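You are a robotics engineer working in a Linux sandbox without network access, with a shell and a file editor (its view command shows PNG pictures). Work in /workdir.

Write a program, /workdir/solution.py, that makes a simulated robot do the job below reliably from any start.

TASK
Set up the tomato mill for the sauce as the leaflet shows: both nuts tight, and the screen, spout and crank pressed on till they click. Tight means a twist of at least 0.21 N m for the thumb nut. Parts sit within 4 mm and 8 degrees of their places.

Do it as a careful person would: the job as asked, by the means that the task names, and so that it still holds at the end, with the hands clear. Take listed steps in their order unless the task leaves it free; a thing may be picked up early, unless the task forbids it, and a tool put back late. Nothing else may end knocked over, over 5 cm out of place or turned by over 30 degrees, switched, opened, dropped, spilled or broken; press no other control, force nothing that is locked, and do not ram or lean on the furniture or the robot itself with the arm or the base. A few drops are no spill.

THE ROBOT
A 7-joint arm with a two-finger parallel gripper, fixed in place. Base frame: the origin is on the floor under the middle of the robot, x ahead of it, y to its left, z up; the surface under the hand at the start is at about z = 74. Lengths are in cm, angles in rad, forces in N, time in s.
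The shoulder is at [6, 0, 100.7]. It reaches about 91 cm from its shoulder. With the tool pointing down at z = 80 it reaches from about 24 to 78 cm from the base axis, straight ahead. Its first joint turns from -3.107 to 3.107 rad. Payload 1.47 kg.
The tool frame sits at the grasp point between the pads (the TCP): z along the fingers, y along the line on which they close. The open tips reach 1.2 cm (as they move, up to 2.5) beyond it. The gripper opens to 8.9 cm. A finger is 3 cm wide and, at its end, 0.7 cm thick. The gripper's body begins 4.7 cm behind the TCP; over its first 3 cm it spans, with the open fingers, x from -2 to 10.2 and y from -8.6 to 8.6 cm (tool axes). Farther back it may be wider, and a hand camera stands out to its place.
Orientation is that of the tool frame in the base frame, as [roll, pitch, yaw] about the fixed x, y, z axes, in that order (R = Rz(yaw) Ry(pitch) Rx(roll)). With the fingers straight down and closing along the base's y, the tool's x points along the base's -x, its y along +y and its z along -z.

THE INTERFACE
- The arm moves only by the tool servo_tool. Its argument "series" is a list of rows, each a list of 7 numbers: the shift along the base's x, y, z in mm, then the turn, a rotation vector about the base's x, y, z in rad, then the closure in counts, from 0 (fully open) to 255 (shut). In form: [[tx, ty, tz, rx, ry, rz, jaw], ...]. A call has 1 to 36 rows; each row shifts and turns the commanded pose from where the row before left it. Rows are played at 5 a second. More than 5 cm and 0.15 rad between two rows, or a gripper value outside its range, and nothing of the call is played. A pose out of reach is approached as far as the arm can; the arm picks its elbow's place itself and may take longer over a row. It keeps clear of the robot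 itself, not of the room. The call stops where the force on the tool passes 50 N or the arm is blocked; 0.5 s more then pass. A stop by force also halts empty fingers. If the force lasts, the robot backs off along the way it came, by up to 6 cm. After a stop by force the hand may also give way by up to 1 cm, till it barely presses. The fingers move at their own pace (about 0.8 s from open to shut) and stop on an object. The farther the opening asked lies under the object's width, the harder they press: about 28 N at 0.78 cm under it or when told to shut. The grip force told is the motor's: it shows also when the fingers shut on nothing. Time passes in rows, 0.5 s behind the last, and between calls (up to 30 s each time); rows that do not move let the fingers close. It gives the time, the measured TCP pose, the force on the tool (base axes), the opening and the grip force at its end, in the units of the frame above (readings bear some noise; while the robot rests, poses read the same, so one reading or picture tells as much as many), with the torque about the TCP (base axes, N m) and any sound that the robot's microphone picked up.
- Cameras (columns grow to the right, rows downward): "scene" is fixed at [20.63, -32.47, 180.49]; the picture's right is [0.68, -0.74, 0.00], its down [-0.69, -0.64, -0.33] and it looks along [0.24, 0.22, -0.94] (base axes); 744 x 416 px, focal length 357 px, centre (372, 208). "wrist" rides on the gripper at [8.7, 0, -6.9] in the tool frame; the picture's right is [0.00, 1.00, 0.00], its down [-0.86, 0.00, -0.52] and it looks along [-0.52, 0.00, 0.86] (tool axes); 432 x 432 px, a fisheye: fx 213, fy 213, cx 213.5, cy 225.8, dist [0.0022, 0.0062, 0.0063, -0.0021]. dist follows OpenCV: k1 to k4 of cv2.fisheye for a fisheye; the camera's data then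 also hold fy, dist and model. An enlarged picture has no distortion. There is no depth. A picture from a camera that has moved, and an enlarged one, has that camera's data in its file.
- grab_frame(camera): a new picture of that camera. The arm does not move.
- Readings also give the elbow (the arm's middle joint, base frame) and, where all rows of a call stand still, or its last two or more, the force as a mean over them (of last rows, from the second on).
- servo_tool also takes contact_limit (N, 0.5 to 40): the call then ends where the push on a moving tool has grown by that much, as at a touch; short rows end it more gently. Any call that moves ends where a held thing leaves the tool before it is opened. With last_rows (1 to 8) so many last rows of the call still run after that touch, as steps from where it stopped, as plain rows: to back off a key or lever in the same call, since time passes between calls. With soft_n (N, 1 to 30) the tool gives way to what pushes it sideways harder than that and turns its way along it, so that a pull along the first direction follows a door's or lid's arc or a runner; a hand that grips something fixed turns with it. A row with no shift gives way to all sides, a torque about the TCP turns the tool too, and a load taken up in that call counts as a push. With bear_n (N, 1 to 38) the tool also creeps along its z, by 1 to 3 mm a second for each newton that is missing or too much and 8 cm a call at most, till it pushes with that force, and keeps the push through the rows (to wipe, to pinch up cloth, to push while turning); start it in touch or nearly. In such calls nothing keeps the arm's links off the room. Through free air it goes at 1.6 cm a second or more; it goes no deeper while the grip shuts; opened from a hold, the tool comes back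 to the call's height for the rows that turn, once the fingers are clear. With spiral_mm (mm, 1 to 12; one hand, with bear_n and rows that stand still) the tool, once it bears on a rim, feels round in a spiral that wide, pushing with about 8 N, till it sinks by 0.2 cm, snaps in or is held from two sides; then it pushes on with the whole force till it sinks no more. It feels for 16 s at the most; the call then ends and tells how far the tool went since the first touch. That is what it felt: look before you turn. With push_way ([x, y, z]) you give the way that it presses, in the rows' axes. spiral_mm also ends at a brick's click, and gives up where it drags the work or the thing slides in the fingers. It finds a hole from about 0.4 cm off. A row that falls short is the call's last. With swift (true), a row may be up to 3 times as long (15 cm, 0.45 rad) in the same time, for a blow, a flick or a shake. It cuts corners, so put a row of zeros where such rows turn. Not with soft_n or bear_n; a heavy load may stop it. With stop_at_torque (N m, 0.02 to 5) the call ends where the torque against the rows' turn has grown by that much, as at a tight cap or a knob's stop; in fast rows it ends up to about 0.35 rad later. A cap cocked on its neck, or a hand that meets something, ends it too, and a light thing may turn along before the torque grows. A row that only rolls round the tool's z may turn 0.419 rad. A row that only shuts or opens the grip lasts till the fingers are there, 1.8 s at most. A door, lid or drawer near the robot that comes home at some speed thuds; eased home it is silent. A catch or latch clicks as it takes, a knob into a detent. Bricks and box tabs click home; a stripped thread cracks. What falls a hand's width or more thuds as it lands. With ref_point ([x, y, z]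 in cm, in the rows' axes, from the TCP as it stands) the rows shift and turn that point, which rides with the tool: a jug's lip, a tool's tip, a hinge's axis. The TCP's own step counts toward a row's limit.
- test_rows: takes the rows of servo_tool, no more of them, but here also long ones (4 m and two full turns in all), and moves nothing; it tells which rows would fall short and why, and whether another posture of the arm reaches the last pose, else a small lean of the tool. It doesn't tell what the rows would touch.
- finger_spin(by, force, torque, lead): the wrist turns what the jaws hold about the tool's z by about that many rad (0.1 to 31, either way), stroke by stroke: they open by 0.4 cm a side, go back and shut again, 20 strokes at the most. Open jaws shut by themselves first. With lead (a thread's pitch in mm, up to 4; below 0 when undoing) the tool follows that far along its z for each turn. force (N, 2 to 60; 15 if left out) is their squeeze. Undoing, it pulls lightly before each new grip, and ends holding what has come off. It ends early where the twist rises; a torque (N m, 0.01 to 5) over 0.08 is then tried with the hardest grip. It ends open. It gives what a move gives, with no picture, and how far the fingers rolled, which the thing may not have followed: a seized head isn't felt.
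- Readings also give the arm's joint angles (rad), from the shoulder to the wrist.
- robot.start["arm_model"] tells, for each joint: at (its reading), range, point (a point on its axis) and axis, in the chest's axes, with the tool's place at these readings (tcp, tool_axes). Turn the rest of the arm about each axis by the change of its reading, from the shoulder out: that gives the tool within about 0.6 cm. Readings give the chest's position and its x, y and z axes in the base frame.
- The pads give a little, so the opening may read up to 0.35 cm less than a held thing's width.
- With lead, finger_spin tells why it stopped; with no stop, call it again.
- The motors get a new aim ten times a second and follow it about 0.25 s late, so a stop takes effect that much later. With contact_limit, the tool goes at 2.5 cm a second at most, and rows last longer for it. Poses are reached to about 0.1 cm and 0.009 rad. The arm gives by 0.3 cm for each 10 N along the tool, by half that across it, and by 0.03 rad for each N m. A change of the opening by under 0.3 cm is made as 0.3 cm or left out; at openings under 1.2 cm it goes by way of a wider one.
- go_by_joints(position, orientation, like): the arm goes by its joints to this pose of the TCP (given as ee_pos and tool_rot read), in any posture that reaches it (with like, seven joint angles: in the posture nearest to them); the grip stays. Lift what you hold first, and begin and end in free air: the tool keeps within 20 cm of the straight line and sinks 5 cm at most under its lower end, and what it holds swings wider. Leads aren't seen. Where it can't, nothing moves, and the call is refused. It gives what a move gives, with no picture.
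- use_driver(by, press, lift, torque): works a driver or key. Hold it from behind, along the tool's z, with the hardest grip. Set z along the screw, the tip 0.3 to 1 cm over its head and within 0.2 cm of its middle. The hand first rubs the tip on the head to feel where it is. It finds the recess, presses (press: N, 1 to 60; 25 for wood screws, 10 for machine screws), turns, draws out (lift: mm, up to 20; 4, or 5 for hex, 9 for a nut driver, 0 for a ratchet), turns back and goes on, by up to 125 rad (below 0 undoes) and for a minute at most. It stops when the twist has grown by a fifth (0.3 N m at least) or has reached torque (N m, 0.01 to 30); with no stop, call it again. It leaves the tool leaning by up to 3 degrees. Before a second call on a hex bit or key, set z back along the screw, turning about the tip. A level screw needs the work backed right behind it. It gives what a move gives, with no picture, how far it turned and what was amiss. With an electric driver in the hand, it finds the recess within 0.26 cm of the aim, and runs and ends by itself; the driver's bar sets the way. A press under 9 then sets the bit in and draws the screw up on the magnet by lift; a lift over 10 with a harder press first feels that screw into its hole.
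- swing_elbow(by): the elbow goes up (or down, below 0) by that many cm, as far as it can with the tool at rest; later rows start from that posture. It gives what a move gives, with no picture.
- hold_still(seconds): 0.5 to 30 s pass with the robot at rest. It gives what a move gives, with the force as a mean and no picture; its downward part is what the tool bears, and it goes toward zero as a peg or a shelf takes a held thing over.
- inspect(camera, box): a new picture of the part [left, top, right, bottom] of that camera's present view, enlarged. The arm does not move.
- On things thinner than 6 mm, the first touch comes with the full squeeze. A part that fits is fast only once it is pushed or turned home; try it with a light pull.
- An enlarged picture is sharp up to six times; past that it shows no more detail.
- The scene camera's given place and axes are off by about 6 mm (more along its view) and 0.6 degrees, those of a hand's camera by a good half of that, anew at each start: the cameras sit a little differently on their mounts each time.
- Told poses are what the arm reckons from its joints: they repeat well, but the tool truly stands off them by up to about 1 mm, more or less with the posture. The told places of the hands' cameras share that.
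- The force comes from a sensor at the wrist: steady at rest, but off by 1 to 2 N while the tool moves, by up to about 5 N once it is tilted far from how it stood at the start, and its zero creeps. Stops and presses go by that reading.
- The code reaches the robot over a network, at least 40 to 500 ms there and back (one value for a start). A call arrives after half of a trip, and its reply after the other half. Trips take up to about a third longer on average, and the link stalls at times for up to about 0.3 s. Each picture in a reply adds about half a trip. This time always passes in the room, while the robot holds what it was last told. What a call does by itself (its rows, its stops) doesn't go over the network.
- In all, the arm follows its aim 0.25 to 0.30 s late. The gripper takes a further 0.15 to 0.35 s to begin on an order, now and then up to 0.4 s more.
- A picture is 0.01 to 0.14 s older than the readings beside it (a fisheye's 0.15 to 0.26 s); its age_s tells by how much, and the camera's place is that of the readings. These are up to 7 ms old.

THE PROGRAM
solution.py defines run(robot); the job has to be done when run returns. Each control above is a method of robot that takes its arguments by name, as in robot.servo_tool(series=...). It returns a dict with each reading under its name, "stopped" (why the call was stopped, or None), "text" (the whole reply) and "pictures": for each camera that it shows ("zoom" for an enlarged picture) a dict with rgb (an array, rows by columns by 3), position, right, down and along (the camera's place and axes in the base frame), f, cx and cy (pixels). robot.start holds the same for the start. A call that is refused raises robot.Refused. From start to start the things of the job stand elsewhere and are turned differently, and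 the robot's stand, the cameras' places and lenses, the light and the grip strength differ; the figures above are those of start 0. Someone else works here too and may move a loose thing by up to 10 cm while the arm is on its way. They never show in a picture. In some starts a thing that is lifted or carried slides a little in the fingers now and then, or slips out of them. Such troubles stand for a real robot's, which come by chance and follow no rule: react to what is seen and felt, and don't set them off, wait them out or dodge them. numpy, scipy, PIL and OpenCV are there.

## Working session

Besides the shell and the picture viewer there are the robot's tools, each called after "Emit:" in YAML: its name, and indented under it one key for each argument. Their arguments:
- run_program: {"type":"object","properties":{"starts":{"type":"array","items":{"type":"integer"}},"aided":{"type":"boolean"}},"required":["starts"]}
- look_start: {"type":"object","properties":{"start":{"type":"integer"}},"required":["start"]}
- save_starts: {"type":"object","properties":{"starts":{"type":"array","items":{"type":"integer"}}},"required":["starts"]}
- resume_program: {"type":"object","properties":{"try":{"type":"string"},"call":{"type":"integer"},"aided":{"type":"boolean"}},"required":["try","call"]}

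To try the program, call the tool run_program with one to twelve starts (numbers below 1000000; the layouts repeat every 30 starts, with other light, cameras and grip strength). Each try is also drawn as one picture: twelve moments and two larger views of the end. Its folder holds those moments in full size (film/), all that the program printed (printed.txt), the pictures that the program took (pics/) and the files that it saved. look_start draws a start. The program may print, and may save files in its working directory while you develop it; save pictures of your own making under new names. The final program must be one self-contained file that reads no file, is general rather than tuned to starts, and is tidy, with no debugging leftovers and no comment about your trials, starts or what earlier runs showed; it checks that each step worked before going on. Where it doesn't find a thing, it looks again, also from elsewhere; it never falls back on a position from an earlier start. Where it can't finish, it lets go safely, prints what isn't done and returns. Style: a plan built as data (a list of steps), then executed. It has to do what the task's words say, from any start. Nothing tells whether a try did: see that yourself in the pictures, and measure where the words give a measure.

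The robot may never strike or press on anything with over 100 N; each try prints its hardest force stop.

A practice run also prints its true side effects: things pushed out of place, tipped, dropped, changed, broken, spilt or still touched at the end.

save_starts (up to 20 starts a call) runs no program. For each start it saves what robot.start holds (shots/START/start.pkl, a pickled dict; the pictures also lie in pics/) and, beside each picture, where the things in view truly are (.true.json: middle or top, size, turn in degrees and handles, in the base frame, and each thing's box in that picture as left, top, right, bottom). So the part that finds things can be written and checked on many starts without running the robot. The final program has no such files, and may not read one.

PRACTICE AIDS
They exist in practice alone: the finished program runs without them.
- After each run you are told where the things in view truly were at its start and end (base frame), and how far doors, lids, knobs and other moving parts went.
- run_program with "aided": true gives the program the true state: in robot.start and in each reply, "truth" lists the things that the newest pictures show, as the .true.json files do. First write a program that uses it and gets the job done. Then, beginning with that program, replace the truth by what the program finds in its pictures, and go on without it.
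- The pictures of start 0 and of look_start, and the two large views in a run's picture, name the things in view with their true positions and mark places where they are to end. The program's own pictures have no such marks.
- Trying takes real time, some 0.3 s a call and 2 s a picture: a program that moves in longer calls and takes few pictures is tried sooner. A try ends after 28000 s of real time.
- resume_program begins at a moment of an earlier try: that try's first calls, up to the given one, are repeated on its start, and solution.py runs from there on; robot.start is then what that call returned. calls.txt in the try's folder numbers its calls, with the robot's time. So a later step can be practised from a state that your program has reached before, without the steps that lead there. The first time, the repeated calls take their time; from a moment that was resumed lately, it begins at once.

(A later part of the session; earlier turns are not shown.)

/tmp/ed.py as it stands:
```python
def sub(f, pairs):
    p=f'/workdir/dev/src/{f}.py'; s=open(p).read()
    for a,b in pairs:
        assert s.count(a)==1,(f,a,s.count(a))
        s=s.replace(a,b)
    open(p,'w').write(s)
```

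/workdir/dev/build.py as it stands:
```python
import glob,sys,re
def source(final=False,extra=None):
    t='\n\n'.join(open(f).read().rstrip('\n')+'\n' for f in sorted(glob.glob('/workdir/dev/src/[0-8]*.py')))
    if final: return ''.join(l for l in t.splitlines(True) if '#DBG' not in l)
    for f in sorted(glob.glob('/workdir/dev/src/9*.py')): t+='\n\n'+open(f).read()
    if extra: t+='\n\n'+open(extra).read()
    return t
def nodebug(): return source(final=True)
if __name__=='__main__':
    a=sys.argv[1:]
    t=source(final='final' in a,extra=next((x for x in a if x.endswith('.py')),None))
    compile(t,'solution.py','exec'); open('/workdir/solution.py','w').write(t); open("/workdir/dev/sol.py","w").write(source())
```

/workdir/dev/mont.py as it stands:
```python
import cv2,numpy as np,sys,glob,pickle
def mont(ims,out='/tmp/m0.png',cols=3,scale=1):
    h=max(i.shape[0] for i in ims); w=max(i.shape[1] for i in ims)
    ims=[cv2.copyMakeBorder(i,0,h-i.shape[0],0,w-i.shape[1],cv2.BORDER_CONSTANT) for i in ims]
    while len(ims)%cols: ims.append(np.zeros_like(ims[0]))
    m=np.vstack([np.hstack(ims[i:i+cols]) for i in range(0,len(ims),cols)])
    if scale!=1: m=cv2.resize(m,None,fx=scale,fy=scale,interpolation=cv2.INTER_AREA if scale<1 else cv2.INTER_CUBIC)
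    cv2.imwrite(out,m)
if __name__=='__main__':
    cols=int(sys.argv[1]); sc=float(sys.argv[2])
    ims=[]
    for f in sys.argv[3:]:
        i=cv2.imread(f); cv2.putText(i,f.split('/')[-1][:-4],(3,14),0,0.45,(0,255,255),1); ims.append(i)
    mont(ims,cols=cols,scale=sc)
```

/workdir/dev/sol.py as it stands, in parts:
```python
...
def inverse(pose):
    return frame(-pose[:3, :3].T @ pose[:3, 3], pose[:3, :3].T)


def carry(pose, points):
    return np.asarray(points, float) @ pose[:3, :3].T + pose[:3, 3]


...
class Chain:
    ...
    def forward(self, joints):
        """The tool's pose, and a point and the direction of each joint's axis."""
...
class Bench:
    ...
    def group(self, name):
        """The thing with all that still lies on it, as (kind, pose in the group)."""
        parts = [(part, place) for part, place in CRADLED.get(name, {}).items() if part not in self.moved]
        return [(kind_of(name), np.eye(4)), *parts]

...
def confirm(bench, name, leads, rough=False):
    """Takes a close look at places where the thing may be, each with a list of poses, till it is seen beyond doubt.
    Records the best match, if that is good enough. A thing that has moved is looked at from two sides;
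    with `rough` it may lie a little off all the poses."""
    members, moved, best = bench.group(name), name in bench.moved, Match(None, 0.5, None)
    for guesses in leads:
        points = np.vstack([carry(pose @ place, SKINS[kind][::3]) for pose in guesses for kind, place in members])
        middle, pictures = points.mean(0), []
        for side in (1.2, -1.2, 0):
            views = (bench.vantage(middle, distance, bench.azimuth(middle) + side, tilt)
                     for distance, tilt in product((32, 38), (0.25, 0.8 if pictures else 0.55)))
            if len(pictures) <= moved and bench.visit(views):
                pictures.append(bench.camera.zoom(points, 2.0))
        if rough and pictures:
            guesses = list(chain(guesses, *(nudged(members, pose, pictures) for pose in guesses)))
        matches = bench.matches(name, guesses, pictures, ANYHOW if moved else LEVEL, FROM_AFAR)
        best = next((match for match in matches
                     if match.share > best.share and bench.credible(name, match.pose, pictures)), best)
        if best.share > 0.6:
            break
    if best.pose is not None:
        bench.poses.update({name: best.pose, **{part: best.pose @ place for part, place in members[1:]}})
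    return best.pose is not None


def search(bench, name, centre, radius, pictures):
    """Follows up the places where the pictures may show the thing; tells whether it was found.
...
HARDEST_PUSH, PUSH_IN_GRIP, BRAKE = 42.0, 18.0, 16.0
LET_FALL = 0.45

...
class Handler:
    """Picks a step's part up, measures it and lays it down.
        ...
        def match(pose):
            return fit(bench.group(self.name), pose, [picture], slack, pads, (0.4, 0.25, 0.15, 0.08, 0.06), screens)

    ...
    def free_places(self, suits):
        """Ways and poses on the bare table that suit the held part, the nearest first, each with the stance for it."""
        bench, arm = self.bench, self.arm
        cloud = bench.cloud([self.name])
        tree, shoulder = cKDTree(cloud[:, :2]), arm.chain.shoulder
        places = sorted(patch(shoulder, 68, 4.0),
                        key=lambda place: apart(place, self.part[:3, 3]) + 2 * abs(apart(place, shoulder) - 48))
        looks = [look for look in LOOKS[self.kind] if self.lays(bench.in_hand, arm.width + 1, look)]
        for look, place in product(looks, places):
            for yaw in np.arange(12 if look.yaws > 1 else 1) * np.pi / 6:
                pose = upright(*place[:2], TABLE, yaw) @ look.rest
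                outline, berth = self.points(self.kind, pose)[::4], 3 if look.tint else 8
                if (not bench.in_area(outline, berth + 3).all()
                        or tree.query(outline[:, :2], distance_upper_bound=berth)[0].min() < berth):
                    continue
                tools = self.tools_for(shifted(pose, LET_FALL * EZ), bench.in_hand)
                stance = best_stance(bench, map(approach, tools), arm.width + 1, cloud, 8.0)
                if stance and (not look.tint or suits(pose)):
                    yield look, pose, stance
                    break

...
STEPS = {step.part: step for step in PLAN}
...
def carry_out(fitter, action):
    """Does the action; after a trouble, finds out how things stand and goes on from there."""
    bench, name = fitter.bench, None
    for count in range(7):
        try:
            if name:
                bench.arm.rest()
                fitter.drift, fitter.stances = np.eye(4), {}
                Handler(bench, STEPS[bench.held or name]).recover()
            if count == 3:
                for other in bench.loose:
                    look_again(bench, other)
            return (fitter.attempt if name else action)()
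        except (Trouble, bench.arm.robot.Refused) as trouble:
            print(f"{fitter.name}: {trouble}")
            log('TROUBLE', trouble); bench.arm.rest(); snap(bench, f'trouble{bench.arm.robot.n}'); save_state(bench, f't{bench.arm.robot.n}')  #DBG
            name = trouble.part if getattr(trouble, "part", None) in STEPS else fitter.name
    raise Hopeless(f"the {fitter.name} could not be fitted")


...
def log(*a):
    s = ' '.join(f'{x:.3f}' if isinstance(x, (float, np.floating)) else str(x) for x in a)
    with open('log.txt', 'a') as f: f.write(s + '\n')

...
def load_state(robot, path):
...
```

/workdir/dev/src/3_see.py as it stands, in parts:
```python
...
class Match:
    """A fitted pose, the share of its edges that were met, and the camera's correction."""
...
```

View /tmp/m0.png

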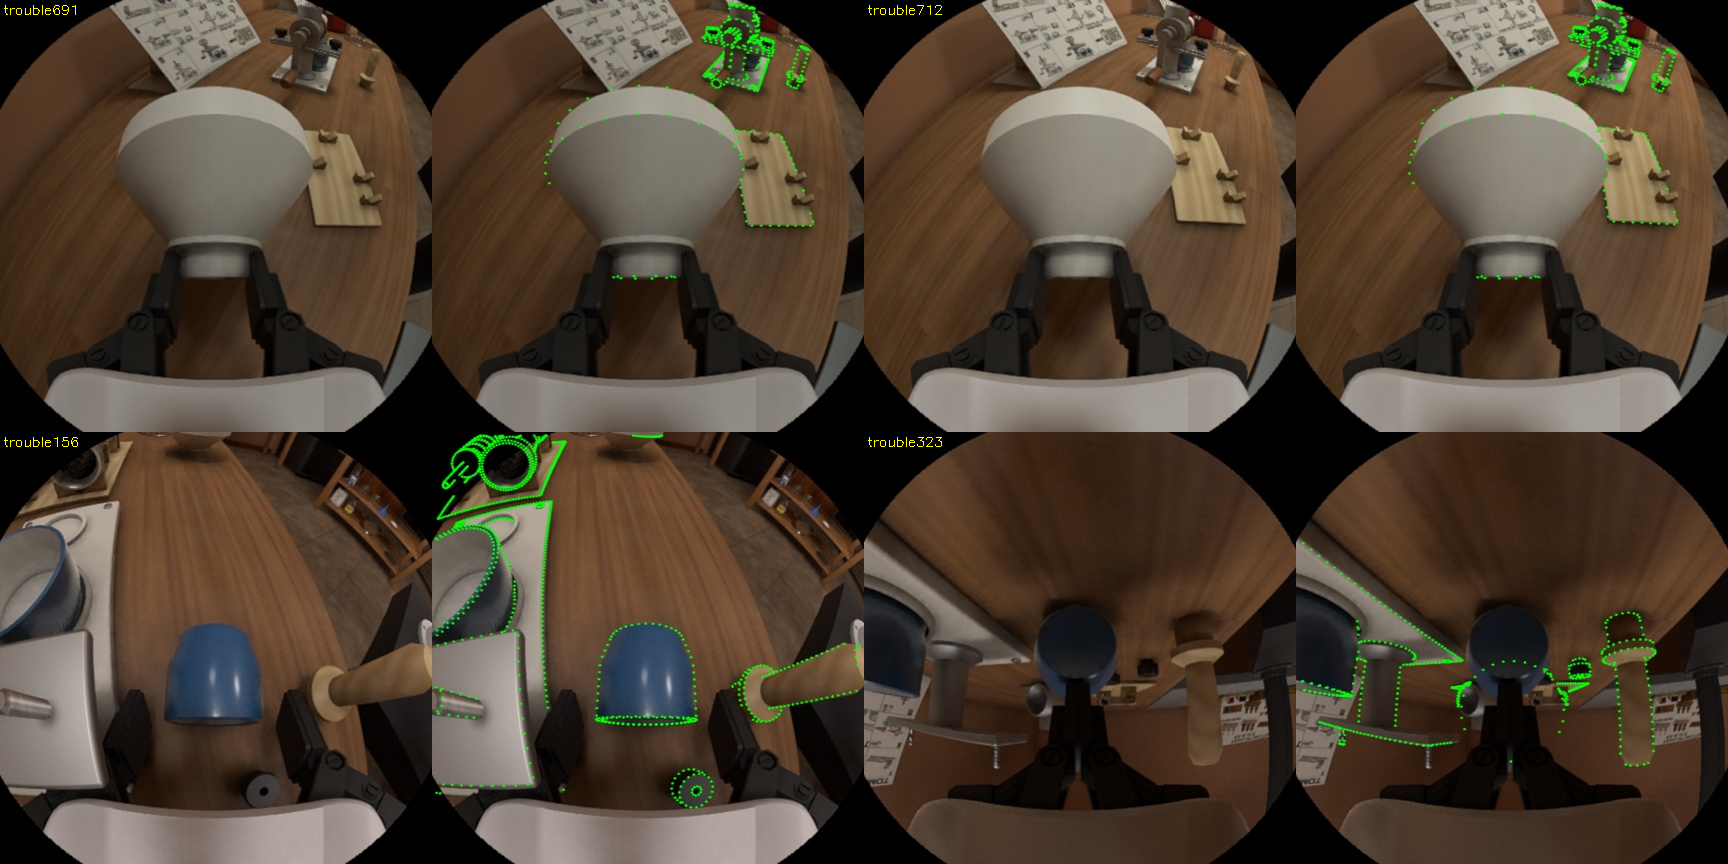

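```bash
cd /workdir/runs; cat > /tmp/w4.py <<'E'
exec(open('/workdir/dev/sol.py').read())
np.set_printoptions(precision=2, suppress=True, linewidth=200)
for s in (692, 701, 713):
    b = load_state(None, f'/workdir/runs/053_start1002/state_t{s}.pkl'); t = b.arm.tool
    pose, pts, axes = b.arm.chain.forward(b.arm.joints)
    print(b.arm.joints, 'z', t[:3,2], 'x', t[:3,0], 'wrist', pts[5], 'elbow', pts[3], 'elbow in tool', carry(inverse(t), pts[3]), 'wrist in tool', carry(inverse(t), pts[5]))
print(b.arm.chain.low, b.arm.chain.high)
h = Handler(b, STEPS['hopper'])
for look, pose, st in islice(h.free_places(h.handy), 0, 9, 3): print(pose[:3,3], st.cost, st.postures[0], st.postures[-1])
E
python3 /tmp/w4.py; grep -c REFUSED 0[45]*/log.txt | grep -v ":0"; grep -h "near the robot" 0[2-5]*/log.txt | grep -v TROUBLE | wc -l; grep -l "near the robot" 0[2-5]*/log.txt;  grep -v "hold_" 055_start1005/log.txt | sed 's/ T \[[^]]*\]//; s/the commanded pose.*//; s/ r[0-9]* / /; s/mean force.*//' | cut -c1-175 | grep -B14 "TROUBLE the cup has slipped"; grep "PARKED\|TROUBLE\|RUMM" 055_start1005/log.txt 052_start1009/log.txt 054_start1003/log.txt
```

```text
[ 1.93  1.33  0.63  0.53 -1.46  1.92  2.22] z [ 0.83  0.07 -0.55] x [ 0.55 -0.1   0.83] wrist [-25.15  56.71 103.03] elbow [ -7.25  26.51 103.42] elbow in tool [ 17.9   36.02 -11.99] wrist in tool [  4.72   6.02 -24.6 ]
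[ 1.94  1.36  0.61  0.53 -1.46  1.92  2.21] z [ 0.84  0.07 -0.53] x [ 0.54 -0.06  0.84] wrist [-25.92  56.31 101.15] elbow [ -7.58  26.41 102.69] elbow in tool [ 17.47  36.2  -12.08] wrist in tool [  4.58   6.03 -24.58]
[ 1.95  1.36  0.61  0.53 -1.46  1.92  2.21] z [ 0.84  0.07 -0.53] x [ 0.54 -0.06  0.84] wrist [-25.98  56.28 101.11] elbow [ -7.63  26.38 102.63] elbow in tool [ 17.41  36.23 -12.11] wrist in tool [  4.53   6.07 -24.63]
[-3.05 -2.02 -3.05 -0.05 -3.05 -1.66 -3.05] [3.05 2.06 3.05 3.16 3.05 3.11 3.05]
[ 2.45 68.   79.15] 4.482381056296212 [ 2.27  1.31 -0.65  0.61 -0.32  1.58  2.1 ] [ 2.27  1.26 -0.72  1.   -0.3   1.24  2.14]
[-10.   60.   81.4] 2.2883033904282444 [1.84 0.18 0.03 2.24 1.61 0.14 1.37] [1.87 0.45 0.03 2.   1.84 0.13 1.14]
[ 2.  64.  81.4] 2.2989822105834334 [1.67 0.24 0.05 2.16 1.6  0.07 1.44] [1.69 0.51 0.03 1.91 1.83 0.07 1.22]
041_start20/log.txt:1
042_start31/log.txt:2
042_start49/log.txt:1
042_start55/log.txt:8
042_start57/log.txt:2
044_start56/log.txt:2
044_start85/log.txt:1
048_start67/log.txt:2
051_start1007/log.txt:1
053_start1002/log.txt:24
10
042_start55/log.txt
053_start1002/log.txt
  #304 go_by t654   [17.64 36.1  97.27] F [-0.5 -0.1 -0.1] w 8.880 0.100 [ 1.29 -0.37  0.09  2.42 -0.24  1.02  1.36] 
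 fit29 nut share 0.71 [14.89 35.68 74.04] yaw 89.8 moved [-0.05  0.02  0.04] [-0.36  0.59 89.77]  n13 first 0.70
  #307 go_by t661   [27.4  36.4  98.83] F [-0.1 -0.8 -1.1] w 8.880 0.100 [ 0.97 -0.23 -0.04  2.26  0.26  1.05 -1.37] 
  #310 go_by t667   [31.64 33.56 98.86] F [-0.4 -0.3 -0.1] w 8.880 0.000 [ 0.92 -0.24  0.11  2.26 -0.24  1.05  1.36] 
 fit30 cup share 0.59 [30.67 32.61 76.59] yaw 147.2 moved [ 0.01  0.01 -0.  ] [ 0.17 -0.05 -0.09]  n13 first 0.59
  #313 servo t676 [0. 0. 0.]  [31.63 33.57 98.86] F [-0.5 -0.2 -0.2] w 8.880 0.100  
  #314 go_by t678   [36.58 27.14 88.93] F [ 0.2 -1.3 -1.9] w 8.880 0.200 [ 0.41  0.11 -0.01  2.21  0.67  1.23  0.78] 
 fit31 cup share 0.63 [30.48 32.8  76.42] yaw 144.7 moved [ 0.26 -0.05 -0.17] [-0.29 -1.57  0.46]  n1 first 0.63
  #317 servo t684 [-4.89  4.54 -7.99] {'contact_limit': 5} [31.73 31.75 80.99] F [ 0.6 -0.8 -1.2] w 8.880 0.000  
 fit32 cup share 0.66 [30.39 32.85 76.5 ] yaw 144.7 moved [0.1  0.01 0.08] [ 0.03  0.11 -0.31]  n1 first 0.66
  #319 servo t686 [0. 0. 0.]  [31.75 31.74 81.  ] F [ 0.5 -0.7 -1.2] w 7.390 0.100  
  #320 servo t688 [-2.29  2.07 -3.28] {'contact_limit': 5} [29.49 33.83 77.65] F [ 0.3 -0.9 -1.1] w 7.390 0.200  
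  #321 servo t690 [0. 0. 0.]  [29.52 33.83 77.68] F [ 0.4 -0.8 -1.1] w 5.610 27.900  
  #322 servo t693 [ 1.57 -1.44  5.61] {'contact_limit': 15} [30.66 32.75 81.94] F [ 0.2 -1.2 -1.4] w 2.410 2.100  stopped in row 10: the held thing left the tool; 
TROUBLE the cup has slipped out of the fingers
055_start1005/log.txt:TROUBLE resumed
055_start1005/log.txt:TROUBLE the hand met something on its way to the cup
055_start1005/log.txt:TROUBLE the hand met something on its way to the cup
055_start1005/log.txt:RUMMAGE pusher [22.37 28.17 77.  ] 284 [0.32 0.34 0.35 0.38]
055_start1005/log.txt:TROUBLE the cup has slipped out of the fingers
055_start1005/log.txt:PARKED cup [40.36 25.17 76.8 ] yaw 60.0
052_start1009/log.txt:TROUBLE resumed
052_start1009/log.txt:PARKED far nut [22.62 42.93 75.3 ] yaw 120.0
052_start1009/log.txt:PARKED far nut [22.   44.01 74.  ] yaw 0.0
054_start1003/log.txt:TROUBLE resumed
054_start1003/log.txt:PARKED crank [50.34 25.54 75.2 ] yaw -30.0
054_start1003/log.txt:PARKED pusher [49.99  4.01 74.  ] yaw 0.0
```

```bash
cd /workdir/runs; grep "fit.*pusher\|RUMM" 055_start1005/log.txt | cut -c1-150; grep -h "fit.* pusher share" 04[24]*/log.txt | awk '{print $4}' | sort -n | awk '{a[NR]=$1} END {print NR, a[1], a[int(NR*.1)], a[int(NR*.25)], a[int(NR*.5)], a[NR]}'; python3 ../dev/mont.py 2 0.8 $(grep "fit.*pusher" 055_start1005/log.txt | awk '{printf "055_start1005/fits/%03d.jpg ", substr($1,4)}' | cut -d' ' -f1-6)
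```

```text
 fit15 pusher share 0.49 [22.36 28.14 73.97] yaw 0.3 moved [-0.01 -0.03  0.01] [-0.12  0.03  0.19]  n2 first 0.49
 fit16 pusher share 0.45 [22.35 28.17 73.98] yaw 0.2 moved [-0.02  0.   -0.02] [-0.06  0.03  0.21]  n4 first 0.45
 fit17 pusher share 0.15 [14.83 22.85 76.64] yaw -120.7 moved [0.42 0.9  0.24] [-0.02 -4.51 -0.83]  n2 first 0.12
 fit18 pusher share 0.15 [32.92 41.67 77.16] yaw 49.6 moved [ 1.25 -2.03  0.76] [-0.01 -4.47  2.03]  n2 first 0.12
 fit19 pusher share 0.17 [17.22 21.12 75.49] yaw -119.6 moved [ 0.38 -0.9  -0.95] [ 0.   -2.36  0.39]  n2 first 0.14
 fit20 pusher share 0.11 [15.56 35.52 73.9 ] yaw 0.1 moved [-1.34  1.29 -0.06] [-0.34  2.33  0.11]  n2 first 0.08
 fit21 pusher share 0.21 [28.02 34.42 73.41] yaw 0.1 moved [ 3.28 -0.33 -0.29] [-1.18 -8.61  0.04]  n2 first 0.08
 fit22 pusher share 0.10 [14.91 39.06 72.59] yaw 0.2 moved [-1.41  0.44 -1.41] [ 5.33  5.78 -0.09]  n2 first 0.10
RUMMAGE pusher [22.37 28.17 77.  ] 284 [0.32 0.34 0.35 0.38]
 fit23 pusher share 0.69 [22.35 28.17 73.97] yaw -13.7 moved [15.69  1.11 -3.77] [-18.2   -8.86 127.18]  n24 first 0.38
 fit24 pusher share 0.58 [22.33 28.14 73.98] yaw -13.4 moved [-0.01 -0.03  0.  ] [-0.09  0.05  0.36]  n2 first 0.58
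 fit25 pusher share 0.55 [22.36 28.15 74.02] yaw 0.9 moved [ 0.01 -0.02  0.04] [-0.02  0.06  0.42]  n2 first 0.55
 fit26 pusher share 0.56 [22.34 28.13 73.91] yaw 173.4 moved [ 0.01  0.04 -0.07] [ 0.06 -0.03  0.06]  n2 first 0.56
186 0.05 0.18 0.54 0.60 0.73
```

View /tmp/m0.png

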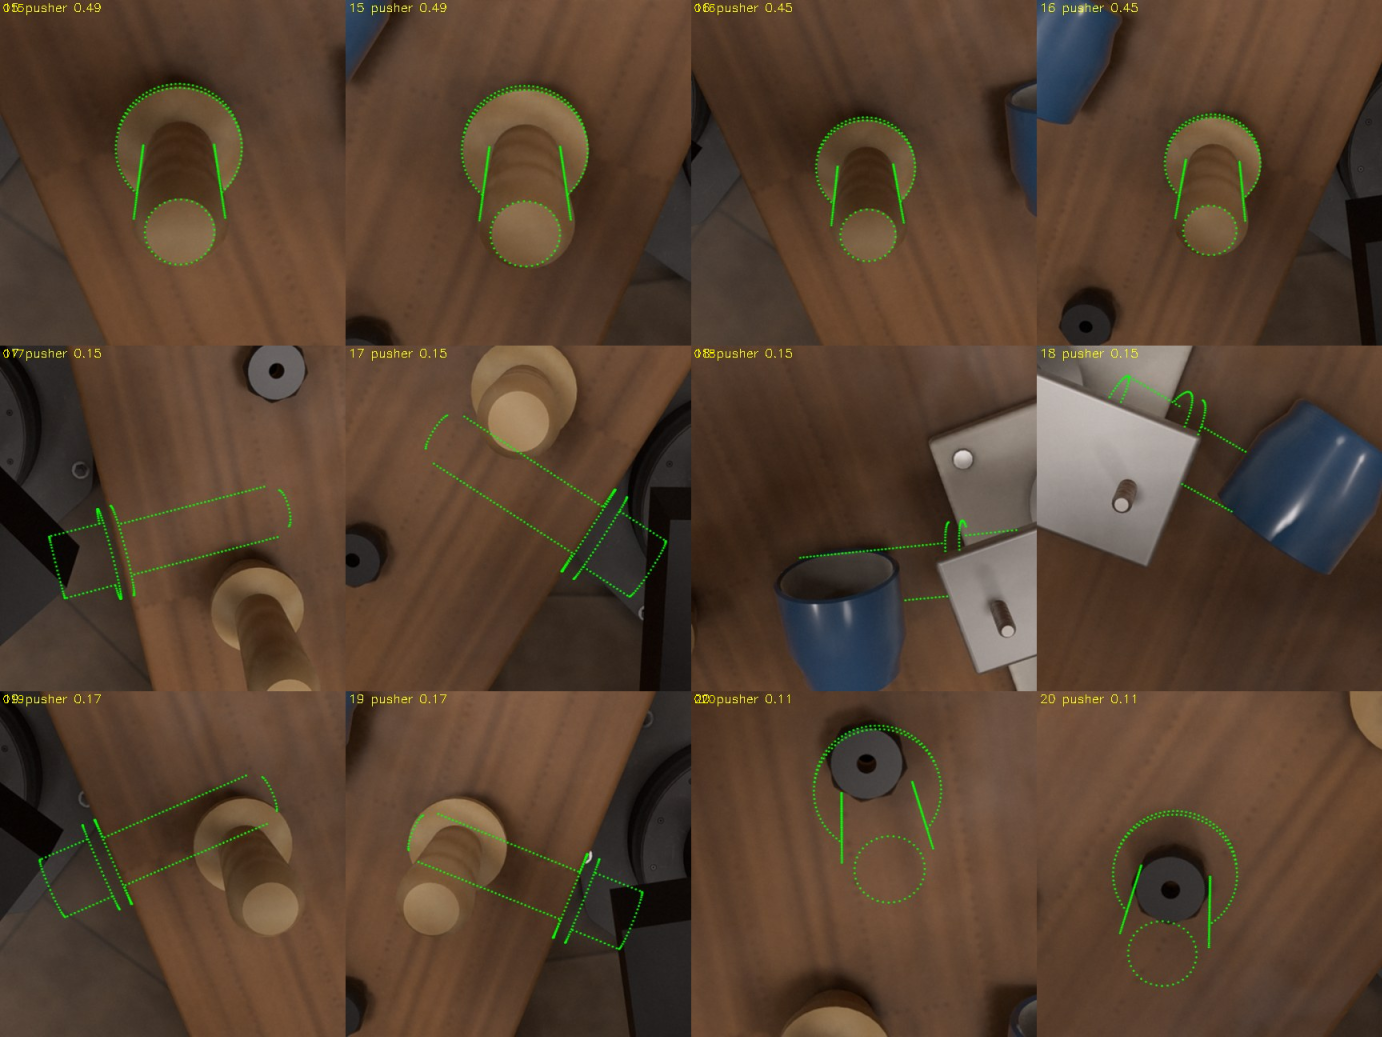

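```bash
cd /workdir/runs; cat > /tmp/st.py <<'E'
import glob, re, collections, numpy as np
S = collections.defaultdict(list); C = collections.defaultdict(list); SP = collections.defaultdict(list)
for p in sorted(glob.glob('/workdir/runs/0[45]*/log.txt')):
    t = open(p).read()
    if 'CASE' in t[:20] or '== step bowl' not in t: continue
    head, rest = t.split('== step bowl', 1)
    for k, s in re.findall(r' fit\d+ (\S+) share (\S+)', head): S[k].append(float(s))
    for k, s in re.findall(r'CHECK (\D+) (\d\.\d+)', rest): C[k].append(float(s))
    L = rest.splitlines()
    for i, l in enumerate(L):
        m = re.match(r' fit\d+ (\S+) share (\S+)', l)
        if m and i+2 < len(L) and ("contact_limit': 5" in L[i+1] or "contact_limit': 5" in L[i+2]) and '+' not in m[1]: SP[m[1]].append(float(m[2]))
for name, D in (('survey', S), ('check', C), ('spot', SP)):
    print(name)
    for k, v in D.items():
        v = np.sort(v); print('  ', k, len(v), 'mid:' if name == 'survey' else 'low:', v[(v > .25) & (v < .6)].round(2).tolist()[:40] if name == 'survey' else v[:9].round(2).tolist(), 'median', np.median(v).round(2))
E
python3 /tmp/st.py
```

```text
survey
   base 70 mid: [] median 0.78
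   hopper 35 mid: [] median 0.87
   rack+worm+screen+spout 35 mid: [] median 0.77
   bowl 35 mid: [] median 0.93
   cup 35 mid: [] median 0.91
   rest+crank+bush 35 mid: [] median 0.79
   housing 35 mid: [] median 0.79
   pusher 53 mid: [0.56, 0.57, 0.58, 0.58, 0.59, 0.59, 0.59] median 0.61
   nut 74 mid: [0.27, 0.27, 0.3] median 0.76
check
   bowl 57 low: [0.82, 0.84, 0.85, 0.85, 0.86, 0.86, 0.86, 0.86, 0.86] median 0.9
   cup 56 low: [0.77, 0.78, 0.78, 0.78, 0.79, 0.79, 0.8, 0.8, 0.8] median 0.86
   housing 33 low: [0.66, 0.7, 0.72, 0.72, 0.73, 0.73, 0.73, 0.74, 0.74] median 0.86
   far nut 62 low: [0.49, 0.51, 0.54, 0.54, 0.54, 0.54, 0.55, 0.55, 0.56] median 0.6
   near nut 60 low: [0.48, 0.5, 0.52, 0.52, 0.53, 0.53, 0.54, 0.54, 0.56] median 0.65
   worm 60 low: [0.72, 0.73, 0.73, 0.73, 0.73, 0.73, 0.73, 0.74, 0.74] median 0.76
   screen 53 low: [0.65, 0.68, 0.69, 0.7, 0.7, 0.71, 0.71, 0.71, 0.71] median 0.75
   spout 53 low: [0.23, 0.68, 0.69, 0.71, 0.72, 0.72, 0.72, 0.72, 0.72] median 0.78
   bush 27 low: [0.7, 0.71, 0.71, 0.72, 0.73, 0.73, 0.73, 0.74, 0.74] median 0.76
   crank 74 low: [0.09, 0.24, 0.4, 0.43, 0.45, 0.47, 0.48, 0.48, 0.49] median 0.56
   hopper 23 low: [0.78, 0.78, 0.79, 0.8, 0.8, 0.81, 0.81, 0.82, 0.82] median 0.83
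   pusher 23 low: [0.43, 0.43, 0.44, 0.44, 0.44, 0.44, 0.45, 0.46, 0.47] median 0.5
spot
   bowl 80 low: [0.86, 0.87, 0.87, 0.88, 0.88, 0.88, 0.88, 0.88, 0.88] median 0.9
   base 34 low: [0.68, 0.7, 0.72, 0.74, 0.74, 0.74, 0.75, 0.76, 0.76] median 0.77
   cup 92 low: [0.46, 0.47, 0.48, 0.48, 0.48, 0.48, 0.49, 0.5, 0.51] median 0.86
   housing 72 low: [0.66, 0.69, 0.69, 0.69, 0.7, 0.7, 0.7, 0.71, 0.71] median 0.83
   nut 140 low: [0.5, 0.56, 0.57, 0.59, 0.6, 0.6, 0.61, 0.61, 0.62] median 0.68
   worm 62 low: [0.67, 0.67, 0.68, 0.68, 0.68, 0.68, 0.69, 0.69, 0.69] median 0.74
   screen 66 low: [0.62, 0.62, 0.62, 0.62, 0.63, 0.63, 0.63, 0.63, 0.64] median 0.69
   spout 64 low: [0.68, 0.69, 0.69, 0.69, 0.72, 0.72, 0.73, 0.73, 0.73] median 0.77
   bush 60 low: [0.74, 0.74, 0.74, 0.75, 0.75, 0.75, 0.76, 0.76, 0.76] median 0.8
   crank 86 low: [0.48, 0.52, 0.53, 0.53, 0.54, 0.57, 0.58, 0.59, 0.59] median 0.74
   hopper 52 low: [0.74, 0.75, 0.82, 0.82, 0.83, 0.83, 0.83, 0.83, 0.83] median 0.86
   pusher 58 low: [0.47, 0.47, 0.5, 0.51, 0.51, 0.51, 0.53, 0.54, 0.54] median 0.57
```

```bash
cd /workdir/runs; cat > /tmp/st2.py <<'E'
import glob, re, collections, numpy as np
H = collections.defaultdict(list)
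for p in sorted(glob.glob('/workdir/runs/0[45]*/log.txt')):
    w = 0
    for l in open(p):
        m = re.search(r' w (\S+) (\S+)', l)
        if m: w = float(m[2]) if float(m[1]) > .2 else 0
        m = re.match(r' fit\d+ (\w+) share (\S+)', l)
        if m and w > 15 and m[1] != 'base': H[m[1]].append(float(m[2]))
for k, v in H.items(): v = np.sort(v); print(k, len(v), v[:12].tolist(), np.median(v))
E
python3 /tmp/st2.py
```

```text
nut 202 [0.62, 0.62, 0.63, 0.63, 0.63, 0.64, 0.64, 0.65, 0.65, 0.65, 0.66, 0.66] 0.74
worm 93 [0.68, 0.69, 0.69, 0.69, 0.69, 0.69, 0.69, 0.69, 0.7, 0.7, 0.7, 0.7] 0.74
screen 64 [0.66, 0.66, 0.66, 0.67, 0.68, 0.69, 0.69, 0.69, 0.7, 0.71, 0.71, 0.72] 0.75
spout 34 [0.74, 0.75, 0.76, 0.77, 0.77, 0.77, 0.77, 0.77, 0.78, 0.79, 0.79, 0.79] 0.8
bush 58 [0.51, 0.63, 0.81, 0.81, 0.81, 0.81, 0.82, 0.82, 0.82, 0.83, 0.83, 0.83] 0.84
crank 72 [0.58, 0.59, 0.59, 0.59, 0.6, 0.6, 0.61, 0.62, 0.62, 0.62, 0.62, 0.63] 0.69
hopper 48 [0.77, 0.79, 0.8, 0.8, 0.8, 0.81, 0.81, 0.81, 0.82, 0.82, 0.82, 0.83] 0.845
pusher 79 [0.55, 0.55, 0.57, 0.58, 0.58, 0.59, 0.59, 0.6, 0.6, 0.6, 0.6, 0.6] 0.65
bowl 68 [0.73, 0.75, 0.76, 0.78, 0.78, 0.79, 0.79, 0.79, 0.79, 0.79, 0.8, 0.8] 0.83
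cup 71 [0.6, 0.64, 0.65, 0.65, 0.66, 0.66, 0.67, 0.67, 0.68, 0.68, 0.68, 0.69] 0.74
housing 67 [0.37, 0.66, 0.67, 0.67, 0.68, 0.7, 0.7, 0.71, 0.71, 0.72, 0.72, 0.72] 0.79
```

```bash
cd /workdir/dev; cat > /tmp/e3.py <<'E'
exec(open('/tmp/ed.py').read())
sub('6_survey', [
('''    with `rough` it may lie a little off all the poses."""
    members, moved, best = bench.group(name), name in bench.moved, Match(None, 0.5, None)
''', '''    with `rough` it may lie a little off all the poses. The wooden pusher shows faint edges on the wooden table."""
    enough = 0.38 if name == "pusher" else 0.5
    members, moved, best = bench.group(name), name in bench.moved, Match(None, enough, None)
'''),
('if best.share > 0.6:', 'if best.share > enough + 0.1:'),
])
sub('8_work', [
('if stance and (not look.tint or suits(pose)):', 'if stance and stance.postures[0][3] > BENT_ELBOW and (not look.tint or suits(pose)):'),
('LET_FALL = 0.45', 'LET_FALL, BENT_ELBOW = 0.45, 1.1'),
])
E
python3 /tmp/e3.py; ./mkk "051_start1002:t646:10:12 051_start1008:t693:10:11 051_start1003:t537:9:10 051_start1011:t520:9:10 051_start1009:t209:3:4 051_start1000:t226:3:4 051_start1004:t425:8:9 051_start1005:t101:1:2 051_start1001:t303:4:5" > /dev/null
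```

```text
(no output)
```

Emit:
resume_program:
  try: "051_start1002"
  call: 646
  aided: true

```text
start 1002: the program ran to its end; ended at 1638 s after 194 calls; force stops 0; side effects: none; picture: runs/056_start1002/film.png
truly, at the start (base frame, cm): mill housing middle [22.7, 63.6, 78.3], turned -60.0 degrees; mill worm middle [76.6, 35.2, 79.0], turned 25.0 degrees; spacer bush middle [16.2, 48.5, 77.0], turned -16.0 degrees; hopper middle [69.0, 9.7, 77.7], turned -30.0 degrees; tomato pusher middle [39.8, 29.1, 79.4], turned 97.0 degrees; pulp bowl middle [53.6, 17.5, 76.5], turned -25.0 degrees; skin cup middle [30.1, 27.2, 76.5], turned 20.0 degrees; thumb nut middle [25.5, 43.5, 75.0], turned -80.0 degrees; thumb nut middle [42.0, 22.4, 75.0], turned -155.0 degrees; cone screen middle [68.4, 29.9, 79.1], turned 126.0 degrees; skin spout middle [79.0, 24.4, 79.0], turned 141.0 degrees; mill crank middle [7.6, 49.0, 77.1], turned 87.0 degrees
truly, at the end (base frame, cm): mill housing middle [38.1, 46.5, 87.4], turned 79.0 degrees; mill worm middle [40.6, 45.0, 86.5], turned 58.0 degrees; spacer bush middle [33.0, 49.4, 86.5], turned 25.0 degrees; hopper middle [39.1, 46.0, 94.0], turned -119.0 degrees; tomato pusher middle [39.1, 46.0, 95.1], turned 116.0 degrees; pulp bowl middle [46.6, 41.5, 77.9], turned 6.0 degrees; skin cup middle [54.9, 36.7, 77.9], turned 82.0 degrees; thumb nut middle [36.1, 40.8, 84.7], turned 80.0 degrees; thumb nut middle [41.9, 50.9, 84.7], turned -115.0 degrees; cone screen middle [46.9, 41.4, 86.6], turned 63.0 degrees; skin spout middle [53.0, 37.9, 86.6], turned -120.0 degrees; mill crank middle [28.7, 51.9, 83.1], turned -75.0 degrees; crank rest middle [10.0, 48.8, 75.2], turned -3.0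 degrees; leaflet middle [57.0, 70.3, 87.3], turned -33.0 degrees
hopper: resumed
pusher: the pusher is not where it was
```

Emit:
resume_program:
  try: "051_start1000"
  call: 226
  aided: true

```text
start 1000: the program ran to its end; ended at 918 s after 163 calls; force stops 0; side effects: none; picture: runs/057_start1000/film.png
truly, at the start (base frame, cm): mill housing middle [61.8, 32.5, 78.3], turned -58.0 degrees; mill worm middle [71.5, -30.1, 79.0], turned -21.0 degrees; spacer bush middle [39.3, 19.9, 77.0], turned -112.0 degrees; hopper middle [48.6, -42.0, 77.7], turned -75.0 degrees; tomato pusher middle [33.9, -4.7, 79.4], turned -130.0 degrees; pulp bowl middle [42.4, -25.2, 76.5], turned 138.0 degrees; skin cup middle [47.2, -15.6, 76.5], turned 135.0 degrees; thumb nut middle [39.9, -10.2, 75.0], turned 99.0 degrees; thumb nut middle [36.2, -15.2, 75.0], turned 43.0 degrees; cone screen middle [62.0, -28.0, 79.1], turned 80.0 degrees; skin spout middle [65.4, -39.4, 79.0], turned 95.0 degrees; mill crank middle [40.7, 28.4, 77.1], turned -9.0 degrees
truly, at the end (base frame, cm): mill housing middle [52.7, 5.9, 87.4], turned -122.0 degrees; mill worm middle [71.5, -30.1, 79.0], turned 20.0 degrees; spacer bush middle [39.3, 19.9, 77.0], turned -112.0 degrees; hopper middle [48.6, -42.0, 77.7], turned -75.0 degrees; tomato pusher middle [33.9, -4.7, 79.4], turned -130.0 degrees; pulp bowl middle [55.3, -3.5, 77.9], turned 171.0 degrees; skin cup middle [57.8, -12.9, 77.9], turned 106.0 degrees; thumb nut middle [58.5, 6.4, 84.7], turned 168.0 degrees; thumb nut middle [36.2, -15.2, 75.0], turned 43.0 degrees; cone screen middle [62.0, -28.0, 79.1], turned 80.0 degrees; skin spout middle [65.4, -39.4, 79.0], turned 98.0 degrees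; mill crank middle [40.7, 28.4, 77.1], turned -9.0 degrees; leaflet middle [82.7, 6.9, 87.3], turned -83.0 degrees; crank rest middle [40.3, 26.0, 75.2], turned -99.0 degrees; drying rack middle [67.3, -31.9, 76.3], turned -73.0 degrees
far nut: resumed
```

Emit:
resume_program:
  try: "051_start1004"
  call: 425
  aided: true

```text
start 1004: the program ran to its end; ended at 1319 s after 154 calls; force stops 0; side effects: none; picture: runs/058_start1004/film.png
truly, at the start (base frame, cm): mill housing middle [27.7, 61.6, 78.3], turned 1.0 degrees; mill worm middle [76.9, 33.6, 79.0], turned 17.0 degrees; spacer bush middle [15.6, 51.7, 77.0], turned -29.0 degrees; hopper middle [69.0, 9.7, 77.7], turned -30.0 degrees; tomato pusher middle [34.8, 30.2, 79.4], turned 7.0 degrees; pulp bowl middle [54.0, 17.7, 76.5], turned -30.0 degrees; skin cup middle [42.7, 29.6, 76.5], turned 157.0 degrees; thumb nut middle [24.9, 48.5, 75.0], turned -35.0 degrees; thumb nut middle [30.0, 47.0, 75.0], turned -92.0 degrees; cone screen middle [68.1, 29.4, 79.1], turned 118.0 degrees; skin spout middle [77.9, 22.5, 79.0], turned 133.0 degrees; mill crank middle [7.4, 54.2, 77.1], turned 73.0 degrees; crank rest middle [9.7, 53.4, 75.2], turned -17.0 degrees
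truly, at the end (base frame, cm): mill housing middle [38.1, 46.4, 87.4], turned 64.0 degrees; mill worm middle [40.6, 45.0, 86.5], turned 57.0 degrees; spacer bush middle [33.0, 49.3, 86.5], turned 86.0 degrees; hopper middle [69.0, 9.7, 77.7], turned -30.0 degrees; tomato pusher middle [34.8, 30.2, 79.4], turned 7.0 degrees; pulp bowl middle [46.5, 41.6, 77.9], turned 0.0 degrees; skin cup middle [55.0, 36.7, 77.9], turned 112.0 degrees; thumb nut middle [41.9, 50.9, 84.7], turned -25.0 degrees; thumb nut middle [36.1, 40.8, 84.7], turned -3.0 degrees; cone screen middle [46.9, 41.4, 86.6], turned -120.0 degrees; skin spout middle [53.1, 37.9, 86.6], turned -120.0 degrees; mill crank middle [7.4, 54.2, 77.1], turned 73.0 degrees; crank rest middle [9.7, 53.4, 75.2], turned -17.0 degrees; leaflet middle [60.4, 69.2, 87.3], turned -30.0 degrees
bush: resumed
bush: no grip on the bush is in reach
bush: no grip on the bush is in reach
bush: no grip on the bush is in reach
```

Emit:
resume_program:
  try: "051_start1001"
  call: 303
  aided: true

```text
start 1001: the program ran to its end; ended at 1139 s after 156 calls; force stops 0; side effects: none; picture: runs/059_start1001/film.png
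truly, at the start (base frame, cm): mill housing middle [18.7, 62.0, 78.3], turned -19.0 degrees; mill worm middle [75.7, 32.4, 79.0], turned 23.0 degrees; spacer bush middle [19.3, 44.7, 77.0], turned -25.0 degrees; hopper middle [68.4, 9.8, 77.7], turned -23.0 degrees; tomato pusher middle [38.9, 28.2, 79.4], turned -145.0 degrees; pulp bowl middle [51.8, 18.8, 76.5], turned -20.0 degrees; skin cup middle [28.9, 35.6, 76.5], turned -179.0 degrees; thumb nut middle [49.3, 29.3, 75.0], turned -141.0 degrees; thumb nut middle [31.2, 60.3, 75.0], turned -12.0 degrees; cone screen middle [67.3, 27.4, 79.1], turned 124.0 degrees; skin spout middle [77.7, 21.4, 79.0], turned 139.0 degrees; mill crank middle [10.9, 46.6, 77.1], turned 78.0 degrees
truly, at the end (base frame, cm): mill housing middle [38.2, 46.4, 87.4], turned 46.0 degrees; mill worm middle [75.7, 32.4, 79.0], turned 23.0 degrees; spacer bush middle [19.3, 44.7, 77.0], turned -25.0 degrees; hopper middle [68.4, 9.8, 77.7], turned -23.0 degrees; tomato pusher middle [38.9, 28.2, 79.4], turned -145.0 degrees; pulp bowl middle [46.6, 41.6, 77.9], turned 21.0 degrees; skin cup middle [55.0, 36.8, 77.9], turned 122.0 degrees; thumb nut middle [41.9, 50.9, 84.7], turned -100.0 degrees; thumb nut middle [36.1, 40.8, 84.7], turned -21.0 degrees; cone screen middle [67.3, 27.4, 79.1], turned 124.0 degrees; skin spout middle [77.7, 21.4, 79.0], turned 139.0 degrees; mill crank middle [10.9, 46.6, 77.1], turned 78.0 degrees; crank rest middle [13.2, 46.0, 75.2], turned -12.0 degrees; leaflet middle [58.6, 69.6, 87.3], turned -30.0 degrees; drying rack middle [73.9, 28.2, 76.3], turned -30.0 degrees
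near nut: resumed
near nut: no grip on the near nut is in reach
```

```bash
cd /workdir/runs; for r in 058_start1004 059_start1001 057_start1000 056_start1002; do echo "# $r"; grep "PARKED\|TROUBLE\|RUMM\|== state t\| fit.* \(bush\|nut\|hopper\) share" $r/log.txt | cut -c1-120 | head -24; done
```

```text
# 058_start1004
TROUBLE resumed
== state t427 at call 427
 fit1 bush share 0.27 [30.35 51.32 84.78] yaw -49.5 moved [-2.97  1.62 -2.45] [ -1.35 -10.97 -19.59]  n5 first 0.19
 fit2 bush share 0.40 [15.63 51.96 75.12] yaw -16.7 moved [-0.14  0.27 -1.82] [ 0.09 10.42 -0.01]  n13 first 0.40
 fit3 bush share 0.58 [30.89 48.37 74.86] yaw -47.2 moved [-0.27  0.51 -2.05] [  12.22 -104.86  -33.75]  n65 first 0.51
TROUBLE no grip on the bush is in reach
== state t455 at call 455
 fit4 bush share 0.30 [29.98 51.02 84.97] yaw -48.4 moved [-3.21  1.13 -1.94] [ -0.65  -5.7  -18.57]  n5 first 0.21
 fit5 bush share 0.59 [30.86 48.42 75.03] yaw -48.3 moved [-0.08  0.03  0.16] [ 0.08 -0.79 -1.12]  n13 first 0.57
TROUBLE no grip on the bush is in reach
== state t474 at call 474
 fit6 bush share 0.33 [29.99 51.04 84.48] yaw -47.1 moved [-3.18  1.05 -2.85] [ -1.32 -12.46 -17.18]  n5 first 0.19
 fit7 bush share 0.81 [30.69 48.57 75.05] yaw 132.5 moved [-0.98  0.    0.15] [ -19.09   12.38 -177.63]  n13 first 0.57
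 fit8 hopper share 0.86 [69.07  9.66 73.96] yaw -0.5 moved [-0.01  0.04 -0.01] [-0.08 -0.06 -0.66]  n2 first 0.86
 fit10 bush share 0.57 [31.02 48.24 74.24] yaw 131.5 moved [-0.46 -0.01 -0.81] [ 0.09 11.08 -0.96]  n13 first 0.57
TROUBLE no grip on the bush is in reach
== state t511 at call 511
 fit11 bush share 0.29 [29.99 51.03 84.79] yaw -51.8 moved [-3.08  1.32 -2.53] [ -1.7  -12.33 -21.82]  n5 first 0.25
 fit12 bush share 0.78 [30.66 48.62 75.27] yaw -47.9 moved [-0.06 -0.02  0.52] [ 0.21  6.03 -2.32]  n13 first 0.56
 fit13 bush share 0.82 [30.63 48.57 75.13] yaw -48.1 moved [ 0.01 -0.06 -0.13] [ 0.    0.97 -0.22]  n1 first 0.82
 fit14 bush share 0.88 [30.66 48.56 75.08] yaw -48.0 moved [ 0.03  0.02 -0.05] [0.   0.21 0.13]  n1 first 0.88
 fit15 bush share 0.93 [26.1  44.03 86.44] yaw -0.0 moved [-0.04 -0.11  0.07] [ 0.11 -0.5  -0.03]  n6 first 0.57
PARKED bush [26.   43.99 75.1 ] yaw 0.0
 fit16 bush share 0.84 [25.97 44.17 75.08] yaw 0.1 moved [ 0.01  0.14 -0.02] [0.   0.06 0.08]  n1 first 0.84
# 059_start1001
TROUBLE resumed
== state t305 at call 305
 fit1 nut share 0.04 [30.85 60.35 72.85] yaw 0.0 moved [-0.26 -0.1  -1.16] [-0.55  9.25  0.1 ]  n13 first 0.04
 fit2 nut share 0.51 [43.32 47.24 76.19] yaw -60.4 moved [-0.74  1.65  0.6 ] [  18.15  -13.97 -104.49]  n52 first 0.11
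TROUBLE no grip on the near nut is in reach
== state t327 at call 327
 fit3 nut share 0.18 [35.87 41.23 85.75] yaw -29.8 moved [-0.35  0.23  2.05] [ 3.07 16.4  -0.79]  n5 first 0.18
 fit4 nut share 0.39 [43.16 47.21 76.38] yaw -59.3 moved [-0.05 -0.15  0.19] [-0.14 -1.32  1.5 ]  n13 first 0.39
 fit5 nut share 0.74 [55.79 55.09 76.07] yaw 89.5 moved [ 0.28  0.   -2.34] [ 126.48 -127.51    0.05]  n78 first 0.49
 fit6 nut share 0.68 [55.79 55.05 76.16] yaw 89.5 moved [-0.04  0.    0.09] [-0.1  -0.91  0.  ]  n1 first 0.68
 fit7 nut share 0.79 [55.78 55.07 76.19] yaw 89.5 moved [0.02 0.01 0.03] [0.31 0.04 0.  ]  n1 first 0.79
 fit8 nut share 0.79 [50.07 13.36 87.39] yaw -179.6 moved [ 0.01 -0.08  0.06] [ 0.03 -0.1   0.  ]  n1 first 0.79
PARKED near nut [50.   22.75 75.3 ] yaw 90.0
 fit9 nut share 0.67 [49.92 22.9  75.35] yaw 179.6 moved [ 0.17 -0.15  0.05] [-0.12 -0.    0.06]  n1 first 0.67
 fit10 nut share 0.77 [49.95 22.9  75.36] yaw -179.7 moved [-0.03 -0.    0.01] [0.14 0.   0.19]  n1 first 0.77
 fit11 nut share 0.74 [35.94 40.96 88.74] yaw 75.6 moved [-0.02  0.13 -0.05] [-0.04  1.23 -0.06]  n1 first 0.74
 fit13 nut share 0.81 [36.03 41.04 86.09] yaw 75.6 moved [-0.02  0.01 -0.  ] [ 0.01  0.75 -0.  ]  n1 first 0.81
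 fit15 nut share 0.78 [36.04 40.97 84.95] yaw 75.5 moved [-0.02  0.01  0.  ] [ 0.    0.45 -0.  ]  n1 first 0.78
 fit16 nut share 0.84 [35.98 40.86 84.33] yaw 75.5 moved [-0.03 -0.    0.02] [-0.03 -0.48  0.  ]  n1 first 0.84
 fit18 nut share 0.66 [36.03 40.92 84.33] yaw 75.5 moved [-0.01  0.02 -0.01] [-0.01  0.03 -0.  ]  n1 first 0.66
 fit20 nut share 0.74 [36.06 40.85 83.66] yaw -29.3 moved [-0.01  0.01 -0.01] [ 0.09  0.14 -0.  ]  n1 first 0.74
# 057_start1000
TROUBLE resumed
== state t228 at call 228
 fit1 nut share 0.20 [59.53  6.32 87.2 ] yaw -74.6 moved [0.41 0.43 3.48] [8.6  1.69 0.  ]  n5 first 0.15
 fit2 nut share 0.57 [46.54  7.35 75.31] yaw 63.0 moved [-0.53 -0.07 -1.97] [ -6.89 -97.92  10.43]  n78 first 0.16
 fit3 nut share 0.15 [47.41 10.18 78.62] yaw -151.0 moved [-0.28  4.21  0.96] [-34.64  18.11  30.65]  n26 first 0.03
 fit4 nut share 0.74 [ 67.28 -17.32  75.99] yaw -90.5 moved [ 0.03  0.1  -0.01] [-0.56  0.66 89.5 ]  n78 first 0.74
 fit5 nut share 0.75 [ 67.27 -17.31  76.12] yaw -90.5 moved [-0.01 -0.01  0.13] [ 0.36 -0.22 -0.  ]  n1 first 0.75
 fit6 nut share 0.89 [ 67.25 -17.34  76.15] yaw -90.5 moved [ 0.03 -0.01  0.03] [ 0.11  0.29 -0.  ]  n1 first 0.89
 fit7 nut share 0.89 [ 45.9  -21.64  87.8 ] yaw -60.2 moved [0.01 0.05 0.03] [0.01 0.1  0.01]  n1 first 0.89
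PARKED far nut [ 49.99 -24.    76.  ] yaw 180.0
 fit8 nut share 0.72 [ 49.84 -24.08  76.09] yaw -60.1 moved [-0.03 -0.11  0.09] [ 0.63 -0.39 -0.01]  n1 first 0.72
 fit9 nut share 0.81 [ 49.84 -24.09  76.15] yaw -60.1 moved [ 0.01 -0.    0.05] [-0.11  0.27  0.  ]  n1 first 0.81
 fit10 nut share 0.80 [ 36.71 -33.41  87.47] yaw 120.1 moved [ 0.01 -0.06  0.05] [ 0.02 -0.16  0.01]  n1 first 0.80
PARKED far nut [ 44.91 -28.62  75.3 ] yaw 30.0
 fit11 nut share 0.72 [ 44.86 -28.27  75.32] yaw 120.0 moved [ 0.2  -0.21  0.02] [-0.1  -0.    0.03]  n1 first 0.72
 fit12 nut share 0.62 [ 44.89 -28.3   75.34] yaw 120.4 moved [-0.04 -0.01  0.01] [ 0.26 -0.    0.38]  n1 first 0.62
 fit13 nut share 0.80 [58.59  6.28 88.56] yaw -29.8 moved [-0.01  0.06  0.06] [ 0.06 -0.36 -0.04]  n1 first 0.80
 fit15 nut share 0.88 [58.53  6.34 86.  ] yaw -29.6 moved [-0.01  0.02 -0.  ] [ 0.09 -0.05 -0.01]  n1 first 0.88
 fit17 nut share 0.84 [58.53  6.4  84.29] yaw -29.7 moved [-0.01  0.    0.01] [-0. -0. -0.]  n1 first 0.84
 fit19 nut share 0.70 [58.54  6.36 84.3 ] yaw -29.8 moved [0.03 0.01 0.  ] [ 0.28 -0.04  0.  ]  n1 first 0.70
 fit21 nut share 0.61 [58.53  6.37 83.71] yaw -74.6 moved [0.   0.04 0.02] [ 0.28  0.3  -0.  ]  n1 first 0.61
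# 056_start1002
TROUBLE resumed
== state t648 at call 648
 fit1 hopper share 0.04 [68.48  8.45 73.35] yaw 0.1 moved [-0.58 -1.2  -0.53] [-3.46  1.26 -0.01]  n2 first 0.03
 fit2 hopper share 0.70 [66.36 22.57 81.85] yaw -179.0 moved [0.24 0.54 0.45] [-3.91  1.92  1.1 ]  n10 first 0.70
 fit3 hopper share 0.78 [66.3  22.46 81.82] yaw -179.1 moved [ 0.06  0.11 -0.03] [-0.23  0.72 -0.09]  n1 first 0.78
 fit4 hopper share 0.78 [66.31 22.46 81.88] yaw -179.1 moved [-0.   -0.    0.06] [-0.15  0.04 -0.01]  n1 first 0.78
 fit5 hopper share 0.79 [-5.08 61.69 85.9 ] yaw 122.4 moved [-0.02 -0.09 -0.02] [ 0.01 -0.37 -0.09]  n1 first 0.79
PARKED hopper [ 2.93 66.22 79.15] yaw 30.0
 fit6 hopper share 0.10 [ 4.13 65.83 81.59] yaw 120.9 moved [-1.2  -0.96  2.43] [ 1.13 -0.09 -1.05]  n2 first 0.07
 fit7 hopper share 0.68 [ 3.56 67.84 75.42] yaw 50.4 moved [ 0.21  0.29 -0.2 ] [ 1.05 -0.93 -3.57]  n12 first 0.68
 fit8 hopper share 0.80 [ 3.58 67.82 75.37] yaw 50.4 moved [ 0.   -0.02 -0.06] [-0.08 -0.34  0.15]  n1 first 0.80
 fit9 hopper share 0.74 [ 3.6  67.84 75.39] yaw 50.5 moved [ 0.02 -0.    0.03] [-0.03  0.03  0.06]  n1 first 0.74
 fit10 hopper share 0.87 [39.08 46.03 93.85] yaw 29.8 moved [ 0.09  0.04 -0.09] [ 1.24 -0.01  0.07]  n1 first 0.87
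 fit12 hopper share 0.89 [39.13 46.   90.33] yaw 29.8 moved [-0.    0.01  0.05] [ 0.44 -0.01 -0.  ]  n1 first 0.89
 fit14 hopper share 0.86 [39.1  45.98 90.28] yaw 29.8 moved [ 0.03  0.05 -0.03] [-0.15  0.22  0.  ]  n1 first 0.86
TROUBLE the pusher is not where it was
== state t755 at call 755
```

```bash
cd /workdir/dev; cat > /tmp/e4.py <<'E'
exec(open('/tmp/ed.py').read())
sub('8_work', [
('for count in range(7):', 'for count in range(10):'),
('if count == 3:', 'if count % 4 == 3:'),
])
E
python3 /tmp/e4.py; python3 build.py; time ./dryall "[0,7,12,22]"; { echo "SEED=1; POOL=list(range(12)); COUNT=4"; cat x6.py; } > /tmp/xx.py; python3 build.py /tmp/xx.py
```

```text
12 48s crank:  lean 0.51 c2.3 place 4.8 way 0.4  6s
real	1m22.117s
user	1m53.592s
sys	0m7.675s
```

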